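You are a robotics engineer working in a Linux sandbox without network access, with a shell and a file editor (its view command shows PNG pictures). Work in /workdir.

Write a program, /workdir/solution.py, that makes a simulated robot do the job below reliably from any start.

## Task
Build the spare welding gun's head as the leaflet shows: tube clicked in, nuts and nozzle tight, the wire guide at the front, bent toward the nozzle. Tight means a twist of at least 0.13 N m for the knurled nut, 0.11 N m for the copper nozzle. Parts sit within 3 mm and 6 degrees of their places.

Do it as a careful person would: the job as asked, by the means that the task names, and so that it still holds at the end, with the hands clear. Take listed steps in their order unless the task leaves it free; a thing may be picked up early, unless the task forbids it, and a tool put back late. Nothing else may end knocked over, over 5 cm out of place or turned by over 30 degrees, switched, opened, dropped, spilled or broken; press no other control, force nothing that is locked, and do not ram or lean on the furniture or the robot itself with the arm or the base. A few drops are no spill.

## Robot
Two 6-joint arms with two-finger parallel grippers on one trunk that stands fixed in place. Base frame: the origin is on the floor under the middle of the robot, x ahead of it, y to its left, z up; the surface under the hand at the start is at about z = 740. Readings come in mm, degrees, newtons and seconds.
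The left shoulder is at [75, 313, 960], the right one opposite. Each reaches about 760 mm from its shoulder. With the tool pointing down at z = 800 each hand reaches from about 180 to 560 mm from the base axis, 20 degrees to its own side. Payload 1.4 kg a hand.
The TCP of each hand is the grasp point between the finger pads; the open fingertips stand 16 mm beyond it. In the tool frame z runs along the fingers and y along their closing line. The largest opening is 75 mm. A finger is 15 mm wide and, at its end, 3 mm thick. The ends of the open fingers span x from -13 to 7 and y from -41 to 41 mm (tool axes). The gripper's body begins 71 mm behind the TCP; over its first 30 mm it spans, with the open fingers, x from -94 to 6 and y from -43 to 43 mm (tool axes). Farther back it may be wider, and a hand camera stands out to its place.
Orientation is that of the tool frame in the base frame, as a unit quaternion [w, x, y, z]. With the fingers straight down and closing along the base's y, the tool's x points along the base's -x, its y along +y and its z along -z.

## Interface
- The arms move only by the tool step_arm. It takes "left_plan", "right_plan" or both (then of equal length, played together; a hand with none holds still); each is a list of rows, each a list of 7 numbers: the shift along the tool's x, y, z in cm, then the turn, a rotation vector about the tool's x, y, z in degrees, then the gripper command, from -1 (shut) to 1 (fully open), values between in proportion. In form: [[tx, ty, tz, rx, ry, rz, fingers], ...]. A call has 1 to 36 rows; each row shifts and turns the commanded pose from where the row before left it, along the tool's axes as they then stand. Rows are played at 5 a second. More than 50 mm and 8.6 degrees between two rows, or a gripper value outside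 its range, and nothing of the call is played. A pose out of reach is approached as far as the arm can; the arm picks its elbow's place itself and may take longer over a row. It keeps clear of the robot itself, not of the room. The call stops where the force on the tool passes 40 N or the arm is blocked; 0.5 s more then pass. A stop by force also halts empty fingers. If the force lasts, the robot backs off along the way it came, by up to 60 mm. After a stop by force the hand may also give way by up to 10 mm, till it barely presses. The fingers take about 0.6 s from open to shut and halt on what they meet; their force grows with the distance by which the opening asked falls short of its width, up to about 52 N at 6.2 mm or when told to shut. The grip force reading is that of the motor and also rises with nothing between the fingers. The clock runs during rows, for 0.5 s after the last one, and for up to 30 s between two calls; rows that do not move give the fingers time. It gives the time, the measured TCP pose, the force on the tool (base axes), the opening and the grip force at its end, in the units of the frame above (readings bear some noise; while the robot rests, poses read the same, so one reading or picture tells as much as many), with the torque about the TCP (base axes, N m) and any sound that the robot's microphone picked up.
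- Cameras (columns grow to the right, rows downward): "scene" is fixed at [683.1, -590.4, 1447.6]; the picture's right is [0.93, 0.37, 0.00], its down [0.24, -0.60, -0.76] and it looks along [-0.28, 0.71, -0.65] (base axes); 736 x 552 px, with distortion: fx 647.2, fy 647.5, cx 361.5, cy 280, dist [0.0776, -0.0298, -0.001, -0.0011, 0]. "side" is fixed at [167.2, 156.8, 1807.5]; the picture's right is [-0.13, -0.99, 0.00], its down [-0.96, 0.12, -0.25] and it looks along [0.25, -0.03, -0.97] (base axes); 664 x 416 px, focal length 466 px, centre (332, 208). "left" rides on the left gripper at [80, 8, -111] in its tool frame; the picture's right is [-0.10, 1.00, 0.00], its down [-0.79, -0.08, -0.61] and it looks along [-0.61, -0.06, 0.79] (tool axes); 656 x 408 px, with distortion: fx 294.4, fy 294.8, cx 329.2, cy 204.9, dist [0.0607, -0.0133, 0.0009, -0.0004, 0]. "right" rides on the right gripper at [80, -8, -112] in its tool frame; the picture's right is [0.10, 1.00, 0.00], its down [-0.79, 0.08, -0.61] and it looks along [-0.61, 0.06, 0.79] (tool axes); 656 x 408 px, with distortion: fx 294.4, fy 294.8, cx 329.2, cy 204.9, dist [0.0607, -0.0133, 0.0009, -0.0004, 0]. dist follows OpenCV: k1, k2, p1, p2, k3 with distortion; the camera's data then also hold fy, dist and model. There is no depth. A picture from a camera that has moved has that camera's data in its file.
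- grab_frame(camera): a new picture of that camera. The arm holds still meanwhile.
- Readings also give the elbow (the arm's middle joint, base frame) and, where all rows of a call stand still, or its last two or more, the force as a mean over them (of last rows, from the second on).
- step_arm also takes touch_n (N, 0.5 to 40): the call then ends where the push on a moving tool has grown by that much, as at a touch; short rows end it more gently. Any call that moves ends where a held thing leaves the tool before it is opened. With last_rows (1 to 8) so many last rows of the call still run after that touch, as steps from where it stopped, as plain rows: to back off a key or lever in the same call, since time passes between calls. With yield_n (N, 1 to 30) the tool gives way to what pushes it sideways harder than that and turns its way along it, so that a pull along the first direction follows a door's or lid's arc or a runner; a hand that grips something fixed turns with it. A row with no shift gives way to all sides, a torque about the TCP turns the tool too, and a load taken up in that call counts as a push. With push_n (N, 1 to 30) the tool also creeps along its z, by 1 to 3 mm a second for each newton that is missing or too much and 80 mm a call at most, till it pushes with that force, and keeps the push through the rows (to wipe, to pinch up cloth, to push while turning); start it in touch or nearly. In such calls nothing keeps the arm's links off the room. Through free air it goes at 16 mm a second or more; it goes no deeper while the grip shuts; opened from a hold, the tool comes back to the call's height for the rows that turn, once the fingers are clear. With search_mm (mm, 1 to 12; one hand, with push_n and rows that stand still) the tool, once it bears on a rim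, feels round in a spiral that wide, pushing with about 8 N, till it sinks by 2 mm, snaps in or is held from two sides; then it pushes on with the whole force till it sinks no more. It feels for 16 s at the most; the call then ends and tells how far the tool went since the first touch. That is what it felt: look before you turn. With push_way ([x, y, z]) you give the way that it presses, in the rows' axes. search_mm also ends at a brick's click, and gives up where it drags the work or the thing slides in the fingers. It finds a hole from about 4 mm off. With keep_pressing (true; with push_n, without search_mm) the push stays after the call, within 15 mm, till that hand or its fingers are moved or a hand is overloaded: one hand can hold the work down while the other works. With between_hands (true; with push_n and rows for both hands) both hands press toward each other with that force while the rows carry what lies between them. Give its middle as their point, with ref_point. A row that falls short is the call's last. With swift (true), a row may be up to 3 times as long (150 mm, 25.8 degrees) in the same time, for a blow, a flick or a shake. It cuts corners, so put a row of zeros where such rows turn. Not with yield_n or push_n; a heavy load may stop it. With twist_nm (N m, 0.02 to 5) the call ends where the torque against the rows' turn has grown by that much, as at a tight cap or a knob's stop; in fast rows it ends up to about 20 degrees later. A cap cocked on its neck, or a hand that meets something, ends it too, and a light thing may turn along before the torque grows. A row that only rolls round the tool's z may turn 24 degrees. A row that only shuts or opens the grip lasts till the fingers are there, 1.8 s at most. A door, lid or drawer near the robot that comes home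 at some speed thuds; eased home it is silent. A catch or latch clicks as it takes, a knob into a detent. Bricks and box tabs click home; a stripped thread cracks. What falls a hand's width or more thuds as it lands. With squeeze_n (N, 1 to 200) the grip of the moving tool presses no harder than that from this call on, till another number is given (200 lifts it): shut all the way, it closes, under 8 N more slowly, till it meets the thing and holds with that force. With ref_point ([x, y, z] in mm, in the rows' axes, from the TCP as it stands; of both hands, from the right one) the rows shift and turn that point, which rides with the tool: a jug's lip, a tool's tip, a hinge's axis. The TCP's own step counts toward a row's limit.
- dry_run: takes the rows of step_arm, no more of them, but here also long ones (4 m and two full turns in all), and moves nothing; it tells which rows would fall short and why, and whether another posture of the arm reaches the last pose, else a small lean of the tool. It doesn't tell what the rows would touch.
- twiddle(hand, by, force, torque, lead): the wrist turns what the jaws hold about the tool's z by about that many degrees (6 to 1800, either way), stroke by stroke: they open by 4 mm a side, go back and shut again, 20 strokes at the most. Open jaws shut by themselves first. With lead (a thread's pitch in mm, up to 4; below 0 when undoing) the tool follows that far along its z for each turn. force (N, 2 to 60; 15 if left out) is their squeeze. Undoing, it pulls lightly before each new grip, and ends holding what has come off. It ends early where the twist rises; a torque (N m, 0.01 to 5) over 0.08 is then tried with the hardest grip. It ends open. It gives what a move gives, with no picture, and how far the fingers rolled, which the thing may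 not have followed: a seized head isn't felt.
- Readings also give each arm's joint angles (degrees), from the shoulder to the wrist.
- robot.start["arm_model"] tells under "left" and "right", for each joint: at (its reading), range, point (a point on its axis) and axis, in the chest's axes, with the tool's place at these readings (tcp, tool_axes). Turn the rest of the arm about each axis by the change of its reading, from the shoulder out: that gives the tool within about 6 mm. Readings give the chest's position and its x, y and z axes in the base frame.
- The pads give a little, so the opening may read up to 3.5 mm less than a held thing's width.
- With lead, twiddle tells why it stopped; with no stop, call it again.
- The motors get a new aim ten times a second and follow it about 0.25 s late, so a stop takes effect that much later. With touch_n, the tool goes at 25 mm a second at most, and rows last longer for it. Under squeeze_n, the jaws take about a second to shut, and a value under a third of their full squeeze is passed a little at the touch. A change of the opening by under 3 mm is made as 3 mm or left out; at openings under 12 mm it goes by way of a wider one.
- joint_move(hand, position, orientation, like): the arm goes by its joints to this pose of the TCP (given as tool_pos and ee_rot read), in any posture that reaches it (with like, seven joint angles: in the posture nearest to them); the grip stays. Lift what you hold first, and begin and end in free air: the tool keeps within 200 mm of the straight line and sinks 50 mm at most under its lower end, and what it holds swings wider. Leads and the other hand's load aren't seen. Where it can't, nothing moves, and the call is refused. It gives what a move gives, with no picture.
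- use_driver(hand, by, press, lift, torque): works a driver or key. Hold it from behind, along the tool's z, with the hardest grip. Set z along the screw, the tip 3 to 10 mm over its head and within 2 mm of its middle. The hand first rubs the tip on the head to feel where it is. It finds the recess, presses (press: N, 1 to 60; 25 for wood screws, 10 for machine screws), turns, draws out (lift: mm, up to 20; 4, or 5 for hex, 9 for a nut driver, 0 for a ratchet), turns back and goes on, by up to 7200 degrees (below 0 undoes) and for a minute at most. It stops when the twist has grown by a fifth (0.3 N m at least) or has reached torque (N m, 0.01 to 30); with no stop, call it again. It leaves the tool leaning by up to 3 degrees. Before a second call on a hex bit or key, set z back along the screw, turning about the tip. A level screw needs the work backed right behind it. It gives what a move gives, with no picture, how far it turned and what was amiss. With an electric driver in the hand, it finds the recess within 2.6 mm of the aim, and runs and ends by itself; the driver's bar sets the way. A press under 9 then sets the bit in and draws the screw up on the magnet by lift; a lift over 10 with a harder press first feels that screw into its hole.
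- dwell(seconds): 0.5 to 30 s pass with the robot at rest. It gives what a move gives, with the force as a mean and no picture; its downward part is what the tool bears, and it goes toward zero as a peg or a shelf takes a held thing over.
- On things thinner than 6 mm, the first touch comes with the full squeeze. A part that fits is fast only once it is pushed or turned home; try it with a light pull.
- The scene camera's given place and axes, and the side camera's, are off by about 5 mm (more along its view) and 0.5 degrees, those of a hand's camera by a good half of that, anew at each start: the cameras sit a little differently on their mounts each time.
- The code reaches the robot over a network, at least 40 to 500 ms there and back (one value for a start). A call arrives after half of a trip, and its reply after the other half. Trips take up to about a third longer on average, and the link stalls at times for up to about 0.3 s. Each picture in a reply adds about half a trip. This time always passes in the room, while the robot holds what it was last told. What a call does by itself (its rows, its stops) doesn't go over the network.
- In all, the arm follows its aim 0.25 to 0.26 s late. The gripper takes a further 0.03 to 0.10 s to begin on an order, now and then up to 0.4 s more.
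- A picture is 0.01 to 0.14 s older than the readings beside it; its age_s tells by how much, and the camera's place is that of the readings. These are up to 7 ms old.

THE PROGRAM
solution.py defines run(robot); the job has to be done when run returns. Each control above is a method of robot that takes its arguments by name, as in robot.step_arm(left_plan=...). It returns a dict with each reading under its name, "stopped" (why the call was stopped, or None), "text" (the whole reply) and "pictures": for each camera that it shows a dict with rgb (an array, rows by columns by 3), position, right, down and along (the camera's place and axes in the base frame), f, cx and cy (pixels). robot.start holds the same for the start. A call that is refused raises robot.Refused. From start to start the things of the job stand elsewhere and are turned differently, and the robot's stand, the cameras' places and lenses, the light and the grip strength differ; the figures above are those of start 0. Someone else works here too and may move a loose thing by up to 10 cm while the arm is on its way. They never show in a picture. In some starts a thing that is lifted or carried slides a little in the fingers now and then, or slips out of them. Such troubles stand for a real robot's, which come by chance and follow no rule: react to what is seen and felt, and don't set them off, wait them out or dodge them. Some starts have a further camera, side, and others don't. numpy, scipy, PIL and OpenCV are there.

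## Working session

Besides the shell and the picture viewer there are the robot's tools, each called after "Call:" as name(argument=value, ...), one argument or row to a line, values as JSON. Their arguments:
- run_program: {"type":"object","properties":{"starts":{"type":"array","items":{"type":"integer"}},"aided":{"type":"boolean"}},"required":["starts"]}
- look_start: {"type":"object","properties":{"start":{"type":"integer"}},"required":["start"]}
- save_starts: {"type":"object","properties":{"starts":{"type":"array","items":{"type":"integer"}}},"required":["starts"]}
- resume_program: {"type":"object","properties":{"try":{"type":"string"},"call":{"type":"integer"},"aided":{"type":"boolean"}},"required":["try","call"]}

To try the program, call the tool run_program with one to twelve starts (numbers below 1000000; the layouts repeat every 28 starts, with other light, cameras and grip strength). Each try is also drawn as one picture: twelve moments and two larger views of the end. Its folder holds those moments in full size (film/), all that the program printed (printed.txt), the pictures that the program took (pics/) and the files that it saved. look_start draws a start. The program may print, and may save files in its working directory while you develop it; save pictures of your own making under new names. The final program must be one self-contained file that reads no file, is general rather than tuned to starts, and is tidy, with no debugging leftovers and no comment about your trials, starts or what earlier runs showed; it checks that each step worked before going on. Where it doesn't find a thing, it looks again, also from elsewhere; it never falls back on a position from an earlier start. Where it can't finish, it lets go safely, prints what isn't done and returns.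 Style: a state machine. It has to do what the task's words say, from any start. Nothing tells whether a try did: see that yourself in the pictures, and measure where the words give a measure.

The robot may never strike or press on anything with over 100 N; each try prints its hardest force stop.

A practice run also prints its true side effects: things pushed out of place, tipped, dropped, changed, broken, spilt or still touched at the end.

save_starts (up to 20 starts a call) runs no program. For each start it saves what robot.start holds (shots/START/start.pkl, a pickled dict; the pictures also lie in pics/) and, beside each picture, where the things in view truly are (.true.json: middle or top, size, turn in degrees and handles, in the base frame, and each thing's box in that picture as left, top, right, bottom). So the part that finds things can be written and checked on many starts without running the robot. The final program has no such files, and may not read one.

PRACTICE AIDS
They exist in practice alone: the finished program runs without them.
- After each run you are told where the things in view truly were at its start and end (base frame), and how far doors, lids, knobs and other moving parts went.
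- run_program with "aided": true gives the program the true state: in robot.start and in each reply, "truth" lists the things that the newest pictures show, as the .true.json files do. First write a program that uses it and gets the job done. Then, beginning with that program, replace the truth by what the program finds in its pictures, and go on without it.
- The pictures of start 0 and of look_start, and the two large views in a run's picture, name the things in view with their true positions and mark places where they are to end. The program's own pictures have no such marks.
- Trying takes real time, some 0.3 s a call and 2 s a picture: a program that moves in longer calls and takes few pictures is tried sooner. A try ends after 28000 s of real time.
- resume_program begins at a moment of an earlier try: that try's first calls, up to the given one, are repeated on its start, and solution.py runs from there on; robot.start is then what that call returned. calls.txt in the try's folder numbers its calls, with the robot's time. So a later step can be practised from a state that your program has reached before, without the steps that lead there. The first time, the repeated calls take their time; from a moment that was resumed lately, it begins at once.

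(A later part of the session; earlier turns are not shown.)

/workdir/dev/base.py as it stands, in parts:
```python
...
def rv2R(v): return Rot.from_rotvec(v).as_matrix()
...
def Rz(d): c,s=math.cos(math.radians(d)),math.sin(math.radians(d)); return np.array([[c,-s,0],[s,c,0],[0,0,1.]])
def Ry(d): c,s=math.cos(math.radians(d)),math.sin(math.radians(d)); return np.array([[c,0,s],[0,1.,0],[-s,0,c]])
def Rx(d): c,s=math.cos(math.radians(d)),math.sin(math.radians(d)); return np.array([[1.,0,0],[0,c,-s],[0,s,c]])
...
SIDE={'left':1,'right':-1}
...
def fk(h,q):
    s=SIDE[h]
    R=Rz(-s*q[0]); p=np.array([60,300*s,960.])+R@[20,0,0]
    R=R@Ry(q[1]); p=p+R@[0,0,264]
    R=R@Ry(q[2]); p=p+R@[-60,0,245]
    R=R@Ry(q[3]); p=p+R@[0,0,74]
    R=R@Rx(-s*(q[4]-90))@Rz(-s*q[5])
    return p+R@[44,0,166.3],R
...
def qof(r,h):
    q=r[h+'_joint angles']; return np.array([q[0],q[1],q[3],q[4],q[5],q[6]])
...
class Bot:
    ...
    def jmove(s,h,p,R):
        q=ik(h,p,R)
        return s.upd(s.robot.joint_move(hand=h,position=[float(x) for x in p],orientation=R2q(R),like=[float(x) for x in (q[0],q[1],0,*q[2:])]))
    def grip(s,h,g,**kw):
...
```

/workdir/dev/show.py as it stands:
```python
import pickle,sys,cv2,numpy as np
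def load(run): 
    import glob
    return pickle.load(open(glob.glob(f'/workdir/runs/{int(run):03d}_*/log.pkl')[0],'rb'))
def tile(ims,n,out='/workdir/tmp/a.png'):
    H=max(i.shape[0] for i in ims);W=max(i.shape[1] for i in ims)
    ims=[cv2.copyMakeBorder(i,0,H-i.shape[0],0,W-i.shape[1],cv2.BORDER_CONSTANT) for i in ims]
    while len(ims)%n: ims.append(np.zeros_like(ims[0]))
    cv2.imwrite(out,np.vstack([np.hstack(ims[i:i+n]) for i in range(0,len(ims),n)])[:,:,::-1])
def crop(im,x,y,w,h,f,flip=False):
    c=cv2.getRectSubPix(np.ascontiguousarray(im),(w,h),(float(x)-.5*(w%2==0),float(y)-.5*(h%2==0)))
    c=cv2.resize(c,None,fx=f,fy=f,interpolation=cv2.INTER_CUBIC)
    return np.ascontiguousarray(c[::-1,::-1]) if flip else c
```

```bash
cd /workdir/dev; cat > vis0.py <<'E'
from base import *
import cv2
def T4(R=None,p=(0,0,0)):
    T=np.eye(4); T[:3,3]=p
    if R is not None: T[:3,:3]=R
    return T
def inv(T): return T4(T[:3,:3].T,-T[:3,:3].T@T[:3,3])
def app(T,X): return X@T[:3,:3].T+T[:3,3]
def twist(v): return T4(rv2R(v[3:]),v[:3])
class Pic:
    def __init__(s,p):
        s.rgb=p['rgb']; s.f=np.array([p['f'],p.get('fy',p['f'])]); s.c=np.array([p['cx'],p['cy']])-0.5
        s.k=np.array(p.get('dist',np.zeros(5)),float)
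        U,_,V=np.linalg.svd(np.array([p['right'],p['down'],p['along']]).T); s.T=T4(U@V,p['position'])
        im=cv2.GaussianBlur(s.rgb.astype(np.float32),(0,0),0.6)
        s.im=im
    def px(s,Y):
        z=np.maximum(Y[...,2],1.); x=np.clip(Y[...,0]/z,-1.6,1.6); y=np.clip(Y[...,1]/z,-1.6,1.6); r=x*x+y*y; k=s.k
        g=1+r*(k[0]+r*(k[1]+r*k[4]))
        return np.stack([x*g+2*k[2]*x*y+k[3]*(r+2*x*x),y*g+k[2]*(r+2*y*y)+2*k[3]*x*y],-1)*s.f+s.c
    def ray(s,uv):
        uv=np.atleast_2d(np.asarray(uv,float)); Y=np.c_[(uv-s.c)/s.f,np.ones(len(uv))]*1000
        for _ in range(6): Y[:,:2]+=(uv-s.px(Y))/s.f*900
        return Y/np.linalg.norm(Y,axis=1,keepdims=True)
class Shape:
    def __init__(s): s.E=[]; s.boxes=[]; s.cones=[]; s.tag=''; s._p=None
    def add(s,P,T,N1,N2,r=0.,kind=0):
        n=len(P); s.E.append((np.c_[P,np.broadcast_to(T,(n,3)),np.broadcast_to(N1,(n,3)),np.broadcast_to(N2,(n,3)),np.full(n,r),np.full(n,kind)],s.tag))
    def line(s,a,b,N1,N2=None,r=0,n=None,kind=0):
        a=np.array(a,float);b=np.array(b,float);L=np.linalg.norm(b-a); n=n or max(2,int(L/3)); m=min(1.5/L,.25)
        s.add(a+np.linspace(m,1-m,n)[:,None]*(b-a),(b-a)/L,N1,N1 if N2 is None else N2,r,kind)
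    def box(s,lo,hi,r=0,T=np.eye(4),skip='',n=None):
        lo=np.array(lo,float);hi=np.array(hi,float); s.boxes.append((inv(T),lo+.3*r,hi-.3*r)); I=T[:3,:3].T
        for k in range(3):
            i,j=(k+1)%3,(k+2)%3
            for a in (-1,1):
                for b in (-1,1):
                    if ('-','+')[a>0]+'xyz'[i] in skip or ('-','+')[b>0]+'xyz'[j] in skip: continue
                    A=lo+r;A[i]=(lo+r,hi-r)[a>0][i];A[j]=(lo+r,hi-r)[b>0][j];B=A.copy();B[k]=hi[k]-r
                    s.line(app(T,A),app(T,B),a*I[i],b*I[j],r,n)
    def circle(s,c,r,T=np.eye(4),up=1,side=None,n=None):
        n=n or max(12,int(2*np.pi*r/2)); a=(np.arange(n)+.5)*2*np.pi/n; U=np.c_[np.cos(a),np.sin(a),0*a]; R=T[:3,:3]
        N=R[:,2]*up
        s.add(app(T,np.array(c)+r*U),np.c_[-U[:,1],U[:,0],0*a]@R.T,N,N if side is None else (U*np.cos(side)+[0,0,np.sin(side)])@R.T)
    def cone(s,z0,z1,r0,r1,T=np.eye(4),rims=(1,1),n=None):
        s.cones.append((inv(T),z0,z1,r0,r1)); al=math.atan2(r0-r1,z1-z0)
        if rims[0]: s.circle([0,0,z0],r0,T,-1,al,n and 2*n)
        if rims[1]: s.circle([0,0,z1],r1,T,1,al,n and 2*n)
        m=min(1/(z1-z0),.25); t=np.linspace(m,1-m,n or max(2,int((z1-z0)/2)))
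        for sg in (-1,1):
            k=len(t); s.E.append((np.c_[app(T,np.c_[0*t,0*t,z0+t*(z1-z0)]),np.broadcast_to(T[:3,2],(k,3)),np.full(k,math.tan(al)),np.zeros((k,5)),r0+t*(r1-r0),np.full(k,sg)],s.tag))
    def edges(s,eye):
        if s._p is None: s._p=np.vstack([e for e,_ in s.E]); s.tags=np.array([t for e,t in s.E for _ in e])
        A=s._p; P,T,N1,N2,r,kind=A[:,:3],A[:,3:6],A[:,6:9],A[:,9:12],A[:,12],A[:,13]
        V=eye-P; ez=(V*T).sum(1); H=V-ez[:,None]*T; rho=np.linalg.norm(H,axis=1)+1e-9; H=H/rho[:,None]; S=np.cross(T,H); Vn=V/np.linalg.norm(V,axis=1,keepdims=True)
        f1=(N1*Vn).sum(1); f2=(N2*Vn).sum(1); sil=(f1>0)!=(f2>0)
        ok=(np.maximum(f1,f2)>0.12)&(sil|((r<1.01)&(np.minimum(f1,f2)>0.1)))
        out=np.where(sil[:,None],S*np.sign((S*(N1+N2)).sum(1))[:,None],(N1+N2)*.7071)
        X=P+r[:,None]*out; T=T.copy()
        c=kind!=0; cs=(r-N1[:,0]*ez)[c]/rho[c]; ok[c]=np.abs(cs)<.9; cs=np.clip(cs,-1,1)
        U=H[c]*cs[:,None]+S[c]*(kind[c]*np.sqrt(1-cs*cs))[:,None]; X[c]=P[c]+r[c,None]*U; T[c]=T[c]-N1[c,:1]*U
        return X,T,ok
    def hides(s,X,eye,grow=-0.2):
        hit=np.zeros(len(X),bool)
        for Ti,lo,hi in s.boxes:
            A=app(Ti,X); D=app(Ti,eye)-A; D[np.abs(D)<1e-9]=1e-9
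            t0=(lo-grow-A)/D; t1=(hi+grow-A)/D
            hit|=np.maximum(np.minimum(t0,t1).max(1),0.002)<np.minimum(np.maximum(t0,t1).min(1),1)
        for Ti,z0,z1,r0,r1 in s.cones:
            A=app(Ti,X); D=app(Ti,eye)-A; dz=np.where(np.abs(D[:,2])<1e-9,1e-9,D[:,2])
            ta=(z0-grow-A[:,2])/dz; tb=(z1+grow-A[:,2])/dz; t0=np.maximum(np.minimum(ta,tb),0.002); t1=np.minimum(np.maximum(ta,tb),1)
            k=(r1-r0)/(z1-z0); ra=r0+grow+k*(A[:,2]-z0); rd=k*dz
            a=D[:,0]**2+D[:,1]**2-rd*rd; b=A[:,0]*D[:,0]+A[:,1]*D[:,1]-ra*rd; c=A[:,0]**2+A[:,1]**2-ra*ra
            tm=np.clip(-b/np.where(np.abs(a)<1e-9,1e-9,a),t0,t1)
            hit|=(t0<t1)&(np.minimum.reduce([a*t*t+2*b*t+c for t in (t0,t1,tm)])<0)
        return hit
def peaks(pic,uv,nrm,rng,K=4,minmag=2.5):
    "edge candidates along normals: offsets (N,K), strengths (N,K)"
    t=np.arange(-rng-1.5,rng+1.51,0.5); tan=np.c_[-nrm[:,1],nrm[:,0]]; prof=0
    for a in (-1,0,1):
        Q=((uv+a*tan)[:,None,:]+t[None,:,None]*nrm[:,None,:]).astype(np.float32)
        prof=prof+cv2.remap(pic.im,Q[...,0],Q[...,1],cv2.INTER_CUBIC,borderMode=cv2.BORDER_REPLICATE)/3
    d=prof[:,2:]-prof[:,:-2]; m=d.mean(2,keepdims=True)
    G=np.sqrt(m[...,0]**2+1.5*((d-m)**2).sum(2)); t=t[2:-2]
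    a,b,c=G[:,:-2],G[:,1:-1],G[:,2:]; pk=(b>=a)&(b>c)&(b>minmag)
    off=t+0.25*(a-c)/np.minimum(a-2*b+c,-1e-6); S=np.where(pk,b,0)
    i=np.argsort(-S,1)[:,:K]
    return np.take_along_axis(off,i,1),np.take_along_axis(S,i,1)
def finger_mask(pic):
    m=np.zeros(pic.rgb.shape[:2],np.uint8)
    cv2.fillPoly(m,[np.array([[242,150],[268,160],[270,280],[390,280],[392,150],[420,150],[580,320],[560,408],[90,408],[70,325]])],1)
    return m
def visible(pic,Tc,objs,k,mask=None):
    sh,To=objs[k]; M=inv(Tc)@To; eye=inv(M)[:3,3]
    X,T,ok=sh.edges(eye); Y=app(M,X); uv=pic.px(Y); d=pic.px(Y+0.2*T@M[:3,:3].T)-uv; L=np.linalg.norm(d,axis=1)+1e-9
    nrm=np.c_[-d[:,1],d[:,0]]/L[:,None]; H,W=pic.rgb.shape[:2]
    ok&=(Y[:,2]>30)&(uv[:,0]>4)&(uv[:,0]<W-5)&(uv[:,1]>4)&(uv[:,1]<H-5)&(L*Y[:,2]/pic.f[0]>0.2*0.25)
    i=np.flatnonzero(ok)
    if mask is not None: i=i[mask[uv[i,1].astype(int),uv[i,0].astype(int)]==0]
    Xw=app(To,X)
    for s2,T2 in objs:
        if len(i): Ti=inv(T2); i=i[~s2.hides(app(Ti,Xw[i]),app(Ti,Tc[:3,3]))]
    return i,X[i],uv[i],nrm[i]
def overlay(pic,Tc,objs,x,y,w,h,f,mask=None):
    x=int(np.clip(x-w//2,0,pic.rgb.shape[1]-w)); y=int(np.clip(y-h//2,0,pic.rgb.shape[0]-h))
    im=cv2.resize(pic.rgb[y:y+h,x:x+w],None,fx=f,fy=f,interpolation=cv2.INTER_CUBIC)
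    for k in range(len(objs)):
        i,X,uv,n=visible(pic,Tc,objs,k,mask)
        for u in uv: cv2.circle(im,tuple(np.round(((u-[x,y]+.5)*f-.5)*16).astype(int)),14,(255,0,255),-1,cv2.LINE_AA,4)
    return np.ascontiguousarray(im[::-1,::-1])
E
cat > c1.py <<'E'
from vis0 import *
from show import *
from scipy.optimize import least_squares
# first camera poses: joint offsets + sag fitted to the centres of the true boxes
L=load(6); 
def tq(h,q):
    "gravity-like lever terms per joint"
    a=np.radians([q[1],q[1]+q[2],q[1]+q[2]+q[3]]); l3=150*np.sin(a[2]); l2=252*np.sin(a[1]-.24); l1=264*np.sin(a[0])
    return np.array([0,(l1*1.6+l2*1.1+l3*.7)/500,(l2*1.1+l3*.7)/300,l3/150,0,0])
def cam(l,x):
    h=l['cam']; q=qof(l['r'],h); p,R=fk(h,q); M=inv(T4(R,p))@Pic(l['pic']).T if 'M' not in l else l['M']; l['M']=M
    p,R=fk(h,q+x[:6]+x[6:12]*tq(h,q)); return T4(R,p)@M@twist(x[12:18]*[1,1,1,.01,.01,.01])
res={}
for h in SIDE:
    S=[l for l in L if l['cam']==h and l['tag']=='gun']
    for l in S: l['P']=Pic(l['pic'])
    def f(x):
        o=[x[:12]*.1,x[12:]*.5]
        for l in S:
            Ti=inv(cam(l,x))
            for t in l['r']['truth']:
                if 'box' in t and t['name'] not in('gun leaflet','blue work t-shirt','wire guide'):
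                    b=t['box']; 
                    if min(b)<2 or b[2]>653 or b[3]>300 or finger_mask(l['P'])[int(b[1]):int(b[3]),int(b[0]):int(b[2])].any(): continue
                    o.append(l['P'].px(app(Ti,np.array(t['centre'])))-[(b[0]+b[2])/2,(b[1]+b[3])/2])
        return np.concatenate(o)
    r=least_squares(f,np.zeros(18),loss='soft_l1'); print(h,np.round(r.x,2),np.median(np.abs(r.fun)),len(r.fun))
    for l in S: l['T']=cam(l,r.x); del l['P']
pickle.dump(L,open('/workdir/tmp/L6.pkl','wb'))
E
python3 c1.py; python3 -c "
from show import *
L=load(6); print(L[6]['r']['truth'][:2])"
```

```text
left [0. 0. 0. 0. 0. 0. 0. 0. 0. 0. 0. 0. 0. 0. 0. 0. 0. 0.] 0.0 18
right [0. 0. 0. 0. 0. 0. 0. 0. 0. 0. 0. 0. 0. 0. 0. 0. 0. 0.] 0.0 18
[{'name': 'collimator lens', 'centre': [397.0, -111.0, 746.0], 'size': [72.0, 40.0, 12.0], 'yaw': -1.0, 'tilt': 0, 'foot_top_z': [740.0, 752.0]}, {'name': 'focus lens', 'centre': [591.0, 60.0, 746.0], 'size': [72.0, 40.0, 12.0], 'yaw': -155.0, 'tilt': 0, 'foot_top_z': [740.0, 752.0]}]
```

```bash
cd /workdir/dev; python3 - <<'E'
s=open('c1.py').read()
a=s.index("            for t in l['r']['truth']:"); b=s.index("        return np.concatenate(o)")
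s=s[:a]+"""            for X,uv in l['bl']: o.append(l['P'].px(app(Ti,X))-uv)
"""+s[b:]
s=s.replace("    def f(x):","""    for l in S:
        im=l['P'].im+2; r_,g_,b_=im[...,0],im[...,1],im[...,2]; l['bl']=[]; fm=finger_mask(l['P'])
        for m,X in (((g_>1.5*r_)&(g_>1.2*b_),[397,-111,748]),((b_>1.8*r_)&(b_>1.2*g_)&(b_>40),[591,60,748]),((r_>2.6*g_)&(r_>40),[485,61,748])):
            X=np.array(X,float); u0=l['P'].px(app(inv(l['P'].T),X))
            n,lab,st,c=cv2.connectedComponentsWithStats(m.astype(np.uint8))
            for i in range(1,n):
                x,y,w,hh,A=st[i]
                if A>300 and np.linalg.norm(c[i]-u0)<70 and x>1 and y>1 and x+w<655 and not fm[y:y+hh,x:x+w].any(): l['bl'].append((X,c[i]))
    def f(x):""")
open('c1.py','w').write(s)
E
python3 c1.py
```

```text
left [-1.04  1.94 -0.9   3.3   0.54 -0.08  0.   -0.92 -0.31  0.77  0.   -0.
 -1.41 -3.09  3.26  0.22 -1.28  0.98] 0.4538593847632555 80
right [-1.07 -0.53  2.86 -0.29 -1.48 -0.76 -0.    0.09 -1.81  0.75  0.   -0.
 -0.59  0.46 -1.71  0.3  -0.79  0.55] 0.5236177348050148 98
```

```bash
cd /workdir/dev; cat >> show.py <<'E'
def rect(pic,Tc,o,ex,ey,ru,rv,sc,step=10):
    "rectify onto plane o+u*ex+v*ey (v up)"
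    from vis0 import app,inv
    u=np.arange(ru[0],ru[1],1/sc); v=np.arange(rv[1],rv[0],-1/sc)
    X=np.array(o,float)+u[None,:,None]*np.array(ex)+v[:,None,None]*np.array(ey)
    uv=pic.px(app(inv(Tc),X)).astype(np.float32); im=cv2.remap(pic.rgb,uv[...,0],uv[...,1],cv2.INTER_CUBIC)
    im=np.clip(255*(im/200.)**0.75,0,255).astype(np.uint8)
    for a in range(int(np.ceil(ru[0]/step))*step,int(ru[1]),step):
        x=int(round((a-ru[0])*sc))
        if a%(2*step)==0: cv2.putText(im,str(a),(x-8,10),0,.35,(255,255,0),1)
        for b in range(int(np.ceil(rv[0]/step))*step,int(rv[1]),step):
            y=int(round((rv[1]-b)*sc)); cv2.circle(im,(x,y),1,(255,0,255),-1)
            if b%(2*step)==0: cv2.putText(im,str(b),(0,y+3),0,.35,(255,255,0),1)
    return im
E
python3 -c "
from vis0 import *
from show import *
L=pickle.load(open('/workdir/tmp/L6.pkl','rb'))
S=[l for l in L if 'T' in l]
print([(i,np.round(l['T'][:3,3]-[503,-75,740]).astype(int).tolist()) for i,l in enumerate(S)][::2])
G=np.array([503,-75,740.])
top=sorted(S,key=lambda l:np.linalg.norm(l['T'][:2,3]-G[:2]))[0]
fr=sorted(S,key=lambda l:abs(l['T'][1,3]-G[1]+30)+l['T'][2,3]*.7+l['T'][0,3])[0]
tile([rect(Pic(top['pic']),top['T'],G+[0,0,8],[0,-1,0],[1,0,0],(-80,180),(-70,70),3.5),rect(Pic(top['pic']),top['T'],G+[0,0,90],[0,-1,0],[1,0,0],(-80,180),(-70,70),3.5),
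rect(Pic(fr['pic']),fr['T'],G+[-20,0,0],[0,-1,0],[0,0,1],(-80,180),(0,140),3.5),rect(Pic(fr['pic']),fr['T'],G+[0,0,0],[0,-1,0],[0,0,1],(-80,180),(40,180),3.5)],2)
print(top['T'][:3,3],fr['T'][:3,3])
"
```

```text
[(0, [-212, -141, 357]), (2, [-212, -144, 358]), (4, [-105, -188, 331]), (6, [-134, -9, 320]), (8, [-176, -76, 373]), (10, [-180, -80, 376]), (12, [-224, 21, 340]), (14, [-220, 36, 249]), (16, [-274, 146, 272]), (18, [-277, 144, 270]), (20, [-229, 101, 295]), (22, [-229, -41, 269]), (24, [-341, -112, 225]), (26, [-344, -117, 222]), (28, [-65, -166, 288]), (30, [-222, 132, 296]), (32, [-223, 129, 287]), (34, [-211, 126, 336]), (36, [-108, 237, 338]), (38, [-159, 169, 359]), (40, [-162, 166, 356]), (42, [-59, 196, 274]), (44, [40, 230, 335]), (46, [-210, 64, 247]), (48, [-209, 62, 243]), (50, [-251, 82, 238]), (52, [-241, 161, 251]), (54, [-139, 248, 221]), (56, [-140, 247, 213]), (58, [-230, 67, 356])]
[ 377.1093059   -73.18327518 1036.39848807] [ 188.38339661 -141.68308188  962.86675975]
```

View /workdir/tmp/a.png

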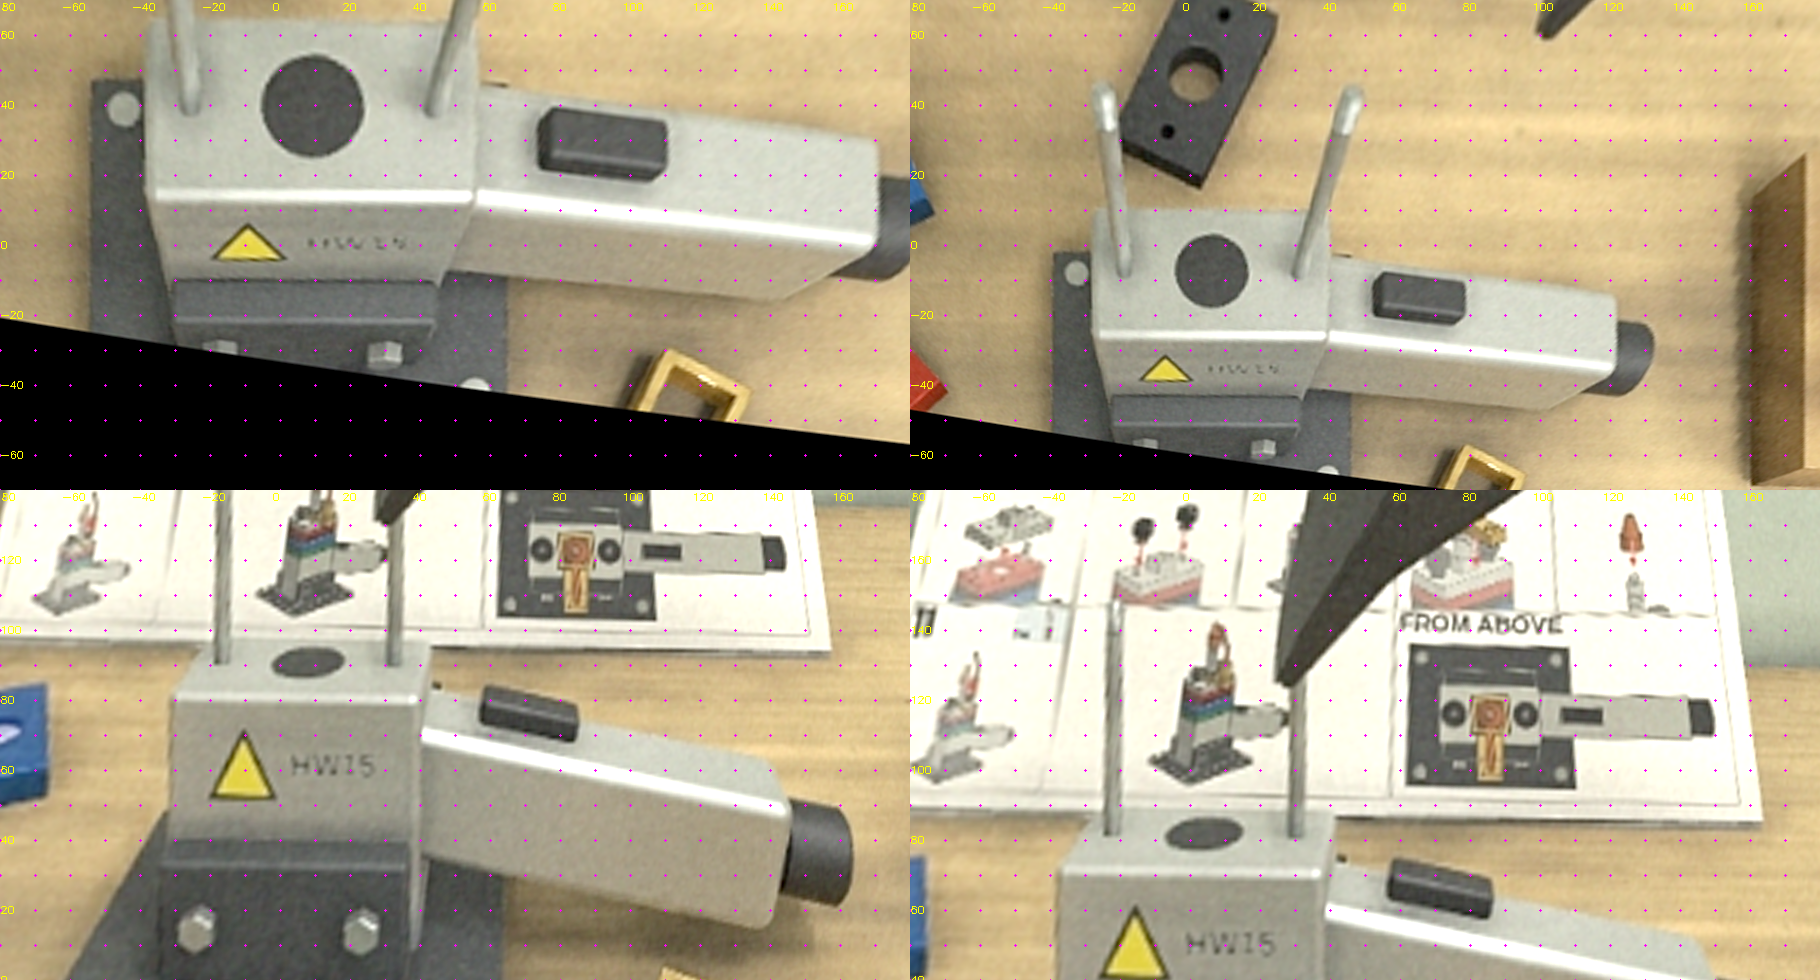

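```bash
cd /workdir/dev; cat > geo.py <<'E'
from vis0 import *
D0=dict(bx=60,by=50,bz=8,sx=50,sy=40,sr=5,sz=8.6,jx=35,jy=32,jz=40,jr=2,hx=36,hy=20,hz=82,hr=3,dr=11,st=26,str=2.5,stz=148,
 ga=11,gz=72,gh=42,gw=16,gl=105,gr=4,t0=16,t1=43,tw=6,th=6,cr=13,cl=17,cz=21,yx=-16,yz0=52.5,yz1=69,yw=8,
 px=36,py=20,pz=12,sealz=9,ph=26,phr=3,lr=11,slr=11,bo=10,boz=24,bor=6.3,
 nr=10,nz=21,nz0=8,nr0=6,nhr=2.6,
 zr=11,z1=14,zr1=10,zr2=3.5,z2=36,zh=5,
 aw=14,ai=10.5,az=12,al=45,abw=9,as_=35,asw=4,
 tr=7.5,tz0=16,tz1=63,tr2=4.5,tz2=71,
 wx=6.5,wy=6.5,wz0=16,wz1=36,wr=3,wz2=56,wa=23,wl=52,
 kx=20,ky=60,kz=24)
def shapes(d):
    S={}; X,Y,Z=np.eye(3)
    g=S['gun']=Shape(); g.tag='base'; g.box([-d['bx'],-d['by'],0],[d['bx'],d['by'],d['bz']],n=16)
    g.tag='screw'
    for a in (-1,1):
        for b in (-1,1): g.circle([a*d['sx'],b*d['sy'],d['sz']],d['sr'],n=12)
    g.tag='jaw'; g.box([-d['jx'],-d['jy'],4],[d['jx'],-d['hy'],d['jz']],d['jr'],skip='-z',n=8); g.box([-d['jx'],d['hy'],4],[d['jx'],d['jy'],d['jz']],d['jr'],skip='-z',n=8)
    g.tag='body'; g.box([-d['hx'],-d['hy'],d['bz']],[d['hx'],d['hy'],d['hz']],d['hr'],skip='-z',n=14)
    g.tag='disc'; g.circle([0,0,d['hz']],d['dr'],n=24)
    g.tag='stud'
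    for a in (-1,1): g.cone(d['hz'],d['stz'],d['str'],d['str'],T4(None,[a*d['st'],0,0]),(0,1),n=16)
    H=T4(Ry(d['ga']),[36,0,d['gz']])
    g.tag='grip'; g.box([-5,-d['gw'],-d['gh']],[d['gl'],d['gw'],0],d['gr'],H,skip='-x',n=14)
    g.tag='trig'; g.box([d['t0'],-d['tw'],-3],[d['t1'],d['tw'],d['th']],1.5,H,skip='-z',n=5)
    g.tag='cap'; g.cone(d['gl'],d['gl']+d['cl'],d['cr'],d['cr'],H@T4(Ry(90),[0,0,-d['cz']]),n=8)
    g.tag='sign'; P=[[d['yx']-d['yw'],-d['hy'],d['yz0']],[d['yx']+d['yw'],-d['hy'],d['yz0']],[d['yx'],-d['hy'],d['yz1']]]
    for i in range(3): g.line(P[i],P[i-1],-Y,n=5)
    for n in ('collimator lens','focus lens','cover glass','seal frame','front plate'):
        s=S[n]=Shape(); z=d['sealz'] if n=='seal frame' else d['pz']; s.tag='plate'
        s.box([-d['px'],-d['py'],0],[d['px'],d['py'],z],n=10); s.tag='hole'
        for a in (-1,1): s.circle([a*d['ph'],0,z],d['phr'],n=10)
        s.tag='mid'
        if n=='front plate':
            s.box([-d['bo'],-d['bo'],z],[d['bo'],d['bo'],d['boz']],skip='-z',n=5); s.circle([0,0,d['boz']],d['bor'],n=16)
        else: s.circle([0,0,z],d['slr' if n=='seal frame' else 'lr'],n=20)
    s=S['knurled nut']=Shape(); s.cone(0,d['nz0'],d['nr0'],d['nr0'],rims=(1,0),n=6); s.cone(d['nz0'],d['nz'],d['nr'],d['nr'],n=10); s.circle([0,0,d['nz']],d['nhr'],n=8)
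    s=S['copper nozzle']=Shape(); s.cone(0,d['z1'],d['zr'],d['zr'],n=10); s.cone(d['z1'],d['z2'],d['zr1'],d['zr2'],rims=(0,1),n=8); s.circle([0,0,0],d['zh'],up=-1,n=12)
    s=S['guide arm']=Shape(); s.box([-d['aw'],-d['aw'],0],[d['aw'],d['aw'],d['az']],n=7); s.box([-d['abw'],-d['al'],0],[d['abw'],-d['aw'],d['az']],skip='+y',n=7)
    for c,w in ((0,d['ai']),(-d['as_'],d['asw'])):
        P=[[a*w,c+b*w,d['az']] for a,b in ((-1,-1),(1,-1),(1,1),(-1,1))]
        for i in range(4): s.line(P[i],P[i-1],Z,n=5 if c==0 else 3)
    s=S['scale tube']=Shape(); s.cone(d['tz0'],d['tz1'],d['tr'],d['tr'],n=12); s.cone(d['tz1'],d['tz2'],d['tr2'],d['tr2'],rims=(0,1),n=5)
    s=S['wire guide']=Shape(); s.box([-d['wx'],-d['wy'],d['wz0']],[d['wx'],d['wy'],d['wz1']],n=5); s.cone(d['wz1'],d['wz2'],d['wr'],d['wr'],rims=(0,0),n=8)
    s.cone(0,d['wl'],d['wr'],d['wr'],T4(Rx(-d['wa']),[0,0,d['wz2']]),rims=(0,1),n=14)
    s=S['block']=Shape(); s.box([-d['kx'],-d['ky'],0],[d['kx'],d['ky'],d['kz']],n=12)
    return S
def poses_from_truth(truth,G,gyaw=-90):
    O=[['gun',np.array([*G,740,gyaw],float)]]
    for t in truth:
        n=t['name']
        if n in ('blue work t-shirt','gun leaflet') or t['tilt']: continue
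        c=np.array(t['centre']); z=t['foot_top_z'][0]
        if n=='guide arm': c=c+Rz(t['yaw'])@[0,15.5,0]
        if n=='wire guide': c=c+Rz(t['yaw'])@[0,-8.5,0]
        O.append([n,np.array([c[0],c[1],z,t['yaw']])])
        if n=='scale tube': O.append(['block',np.array([*(c+Rz(t['yaw'])@[0,35,0])[:2],740,t['yaw']])])
    return O
def OT(v): return T4(Rz(v[3]),v[:3])
def ba(S_,O,d,free,rngs=(5,3,2,2),prior=0.3,verbose=True):
    free=list(free); nf=len(free); no=len(O); N=nf+3*no+6*len(S_)
    for rng in rngs:
        Sh=shapes(d); Sd=[shapes({**d,k:d[k]+.05}) for k in free]; H=np.zeros((N,N)); g=np.zeros(N); stat={}
        for ci,l in enumerate(S_):
            pic=l['P']; Tc=l['T']; objs=[(Sh[n],OT(v)) for n,v in O]; fm=finger_mask(pic); o=nf+3*no+6*ci; l['n']=0
            for k,(n,v) in enumerate(O):
                i,X,uv,nr=visible(pic,Tc,objs,k,fm)
                if len(i)<5: continue
                off,st=peaks(pic,uv,nr,rng); sc=st*np.exp(-.5*(off/(rng*.6))**2); j=sc.argmax(1); e=off[np.arange(len(j)),j]; s=st[np.arange(len(j)),j]
                w=np.minimum(s/12,1)**2/(1+(e/(rng*.25))**2)**2
                To=objs[k][1]; M=inv(Tc)@To; eye=inv(M)[:3,3]; cols=[];J=[]
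                def dd(M2,X2,h): return ((pic.px(app(M2,X2))-uv)*nr).sum(1)/h
                for a,key in enumerate(free):
                    if not np.array_equal(np.vstack([x for x,_ in Sd[a][n].E]) if Sd[a][n]._p is None else Sd[a][n]._p,Sh[n]._p):
                        J.append(np.clip(dd(M,Sd[a][n].edges(eye)[0][i],.05),-9,9)); cols.append(a)
                for a,ax in enumerate((0,1,3)):
                    v2=v.copy(); v2[ax]+=.01; J.append(dd(inv(Tc)@OT(v2),X,.01)); cols.append(nf+3*k+a)
                for a in range(6):
                    t=np.zeros(6); t[a]=.01*(1 if a<3 else .01); J.append(dd(inv(Tc@twist(t))@To,X,.01)); cols.append(o+a)
                J=np.array(J).T; H[np.ix_(cols,cols)]+=J.T@(J*w[:,None]); g[cols]+=J.T@(w*e); l['n']+=w.sum()
                for tg in set(Sh[n].tags[i]): m=(Sh[n].tags[i]==tg)&(s>5); stat.setdefault((n,tg),[]).append(np.abs(e[m]))
        H+=np.eye(N)*prior
        x=np.linalg.solve(H,g)
        for a,k in enumerate(free): d[k]+=x[a]
        for k in range(no): O[k][1][[0,1,3]]+=x[nf+3*k:nf+3*k+3]
        for ci,l in enumerate(S_): o=nf+3*no+6*ci; l['T']=l['T']@twist(x[o:o+6]*[1,1,1,.01,.01,.01])
    if verbose:
        print({k:round(float(d[k]),2) for k in free}); print({f'{k[0][:6]}.{k[1]}':round(float(np.median(np.concatenate(v))),2) for k,v in stat.items()})
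E
cat > c2.py <<'E'
from geo import *
from show import *
L=pickle.load(open('/workdir/tmp/L6.pkl','rb')); S=[l for l in L if 'T' in l]
for l in S: l['P']=Pic(l['pic'])
O=poses_from_truth(S[-1]['r']['truth'],[501,-80.5]); O=poses_from_truth(max((l['r']['truth'] for l in S),key=len),[501,-80.5]); d=dict(D0); t=time.time()
ba(S,O,d,[],(4,3))
ba(S,O,d,[k for k in d if k not in ('px','py','ph','pz','tz0','wz0','zh')],(5,4,3,3,2,2,1.5,1.5))
print([(n,np.round(v,1).tolist()) for n,v in O],time.time()-t)
Sh=shapes(d); objs=[(Sh[n],OT(v)) for n,v in O]
tile([overlay(S[i]['P'],S[i]['T'],objs,330,120,400,240,2.4) for i in (4,6,14,42)],2)
for l in S: del l['P']
pickle.dump((L,O,d),open('/workdir/tmp/B6.pkl','wb'))
E
python3 c2.py
```

```text
{}
{'gun.grip': 1.34, 'gun.disc': 1.05, 'gun.base': 0.9, 'gun.cap': 1.49, 'gun.stud': 1.0, 'gun.trig': 1.54, 'gun.jaw': 1.14, 'gun.screw': 1.12, 'gun.sign': 0.99, 'gun.body': 0.98, 'collim.hole': 1.35, 'collim.plate': 1.53, 'collim.mid': 1.29, 'focus .hole': 1.05, 'focus .plate': 1.06, 'focus .mid': 1.11, 'seal f.hole': 0.81, 'seal f.plate': 1.02, 'seal f.mid': 0.89, 'cover .hole': 1.26, 'cover .plate': 1.44, 'cover .mid': 1.08, 'front .hole': 0.93, 'front .plate': 1.1, 'front .mid': 1.05, 'guide .': 1.11, 'knurle.': 1.26, 'wire g.': 1.17, 'scale .': 1.27, 'block.': 1.37, 'copper.': 1.49}
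{'bx': 60.07, 'by': 50.02, 'bz': 7.4, 'sx': 50.22, 'sy': 40.37, 'sr': 4.63, 'sz': 9.64, 'jx': 33.95, 'jy': 31.55, 'jz': 42.03, 'jr': 1.07, 'hx': 36.21, 'hy': 20.18, 'hz': 82.74, 'hr': 3.62, 'dr': 10.82, 'st': 26.04, 'str': 2.3, 'stz': 148.1, 'ga': 11.29, 'gz': 72.71, 'gh': 40.83, 'gw': 15.16, 'gl': 108.91, 'gr': 5.99, 't0': 16.43, 't1': 46.25, 'tw': 5.74, 'th': 5.47, 'cr': 12.82, 'cl': 13.96, 'cz': 21.38, 'yx': -14.26, 'yz0': 54.18, 'yz1': 68.31, 'yw': 7.86, 'sealz': 8.49, 'phr': 2.65, 'lr': 10.52, 'slr': 10.81, 'bo': 9.34, 'boz': 23.76, 'bor': 5.98, 'nr': 9.78, 'nz': 21.12, 'nz0': 9.77, 'nr0': 5.76, 'nhr': 2.49, 'zr': 10.9, 'z1': 13.36, 'zr1': 10.69, 'zr2': 2.09, 'z2': 36.24, 'aw': 13.63, 'ai': 10.15, 'az': 11.37, 'al': 45.14, 'abw': 8.83, 'as_': 36.11, 'asw': 4.36, 'tr': 7.38, 'tz1': 63.19, 'tr2': 4.52, 'tz2': 69.84, 'wx': 6.16, 'wy': 6.21, 'wz1': 37.62, 'wr': 2.53, 'wz2': 63.89, 'wa': 27.67, 'wl': 43.9, 'kx': 21.77, 'ky': 60.32, 'kz': 25.26}
{'gun.grip': 0.62, 'gun.disc': 0.13, 'gun.base': 0.29, 'gun.cap': 0.46, 'gun.stud': 0.4, 'gun.trig': 0.16, 'gun.jaw': 0.31, 'gun.screw': 0.24, 'gun.sign': 0.38, 'gun.body': 0.24, 'collim.hole': 0.22, 'collim.plate': 0.21, 'collim.mid': 0.58, 'focus .hole': 0.19, 'focus .plate': 0.25, 'focus .mid': 0.48, 'seal f.hole': 0.15, 'seal f.plate': 0.16, 'seal f.mid': 0.18, 'cover .hole': 0.28, 'cover .plate': 0.3, 'cover .mid': 0.44, 'front .hole': 0.22, 'front .plate': 0.32, 'front .mid': 0.34, 'guide .': 0.35, 'knurle.': 0.17, 'wire g.': 0.49, 'scale .': 0.46, 'block.': 0.25, 'copper.': 0.35}
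[('gun', [499.6, -81.6, 740.0, -90.0]), ('collimator lens', [398.0, -111.0, 740.0, -0.6]), ('focus lens', [592.4, 60.8, 740.0, -154.7]), ('seal frame', [620.9, -78.5, 740.0, 154.6]), ('cover glass', [485.8, 62.1, 740.0, -47.6]), ('front plate', [525.9, 231.3, 740.0, 168.6]), ('guide arm', [453.9, -193.1, 740.0, -116.5]), ('wire guide', [555.1, -333.4, 748.0, -89.4]), ('knurled nut', [373.4, 48.9, 740.0, 120.0]), ('knurled nut', [347.6, -60.5, 740.0, -91.0]), ('scale tube', [484.6, -333.3, 748.0, -90.0]), ('block', [519.5, -332.9, 740.0, -90.1]), ('copper nozzle', [411.7, -246.6, 740.0, -96.0])] 38.34655284881592
```

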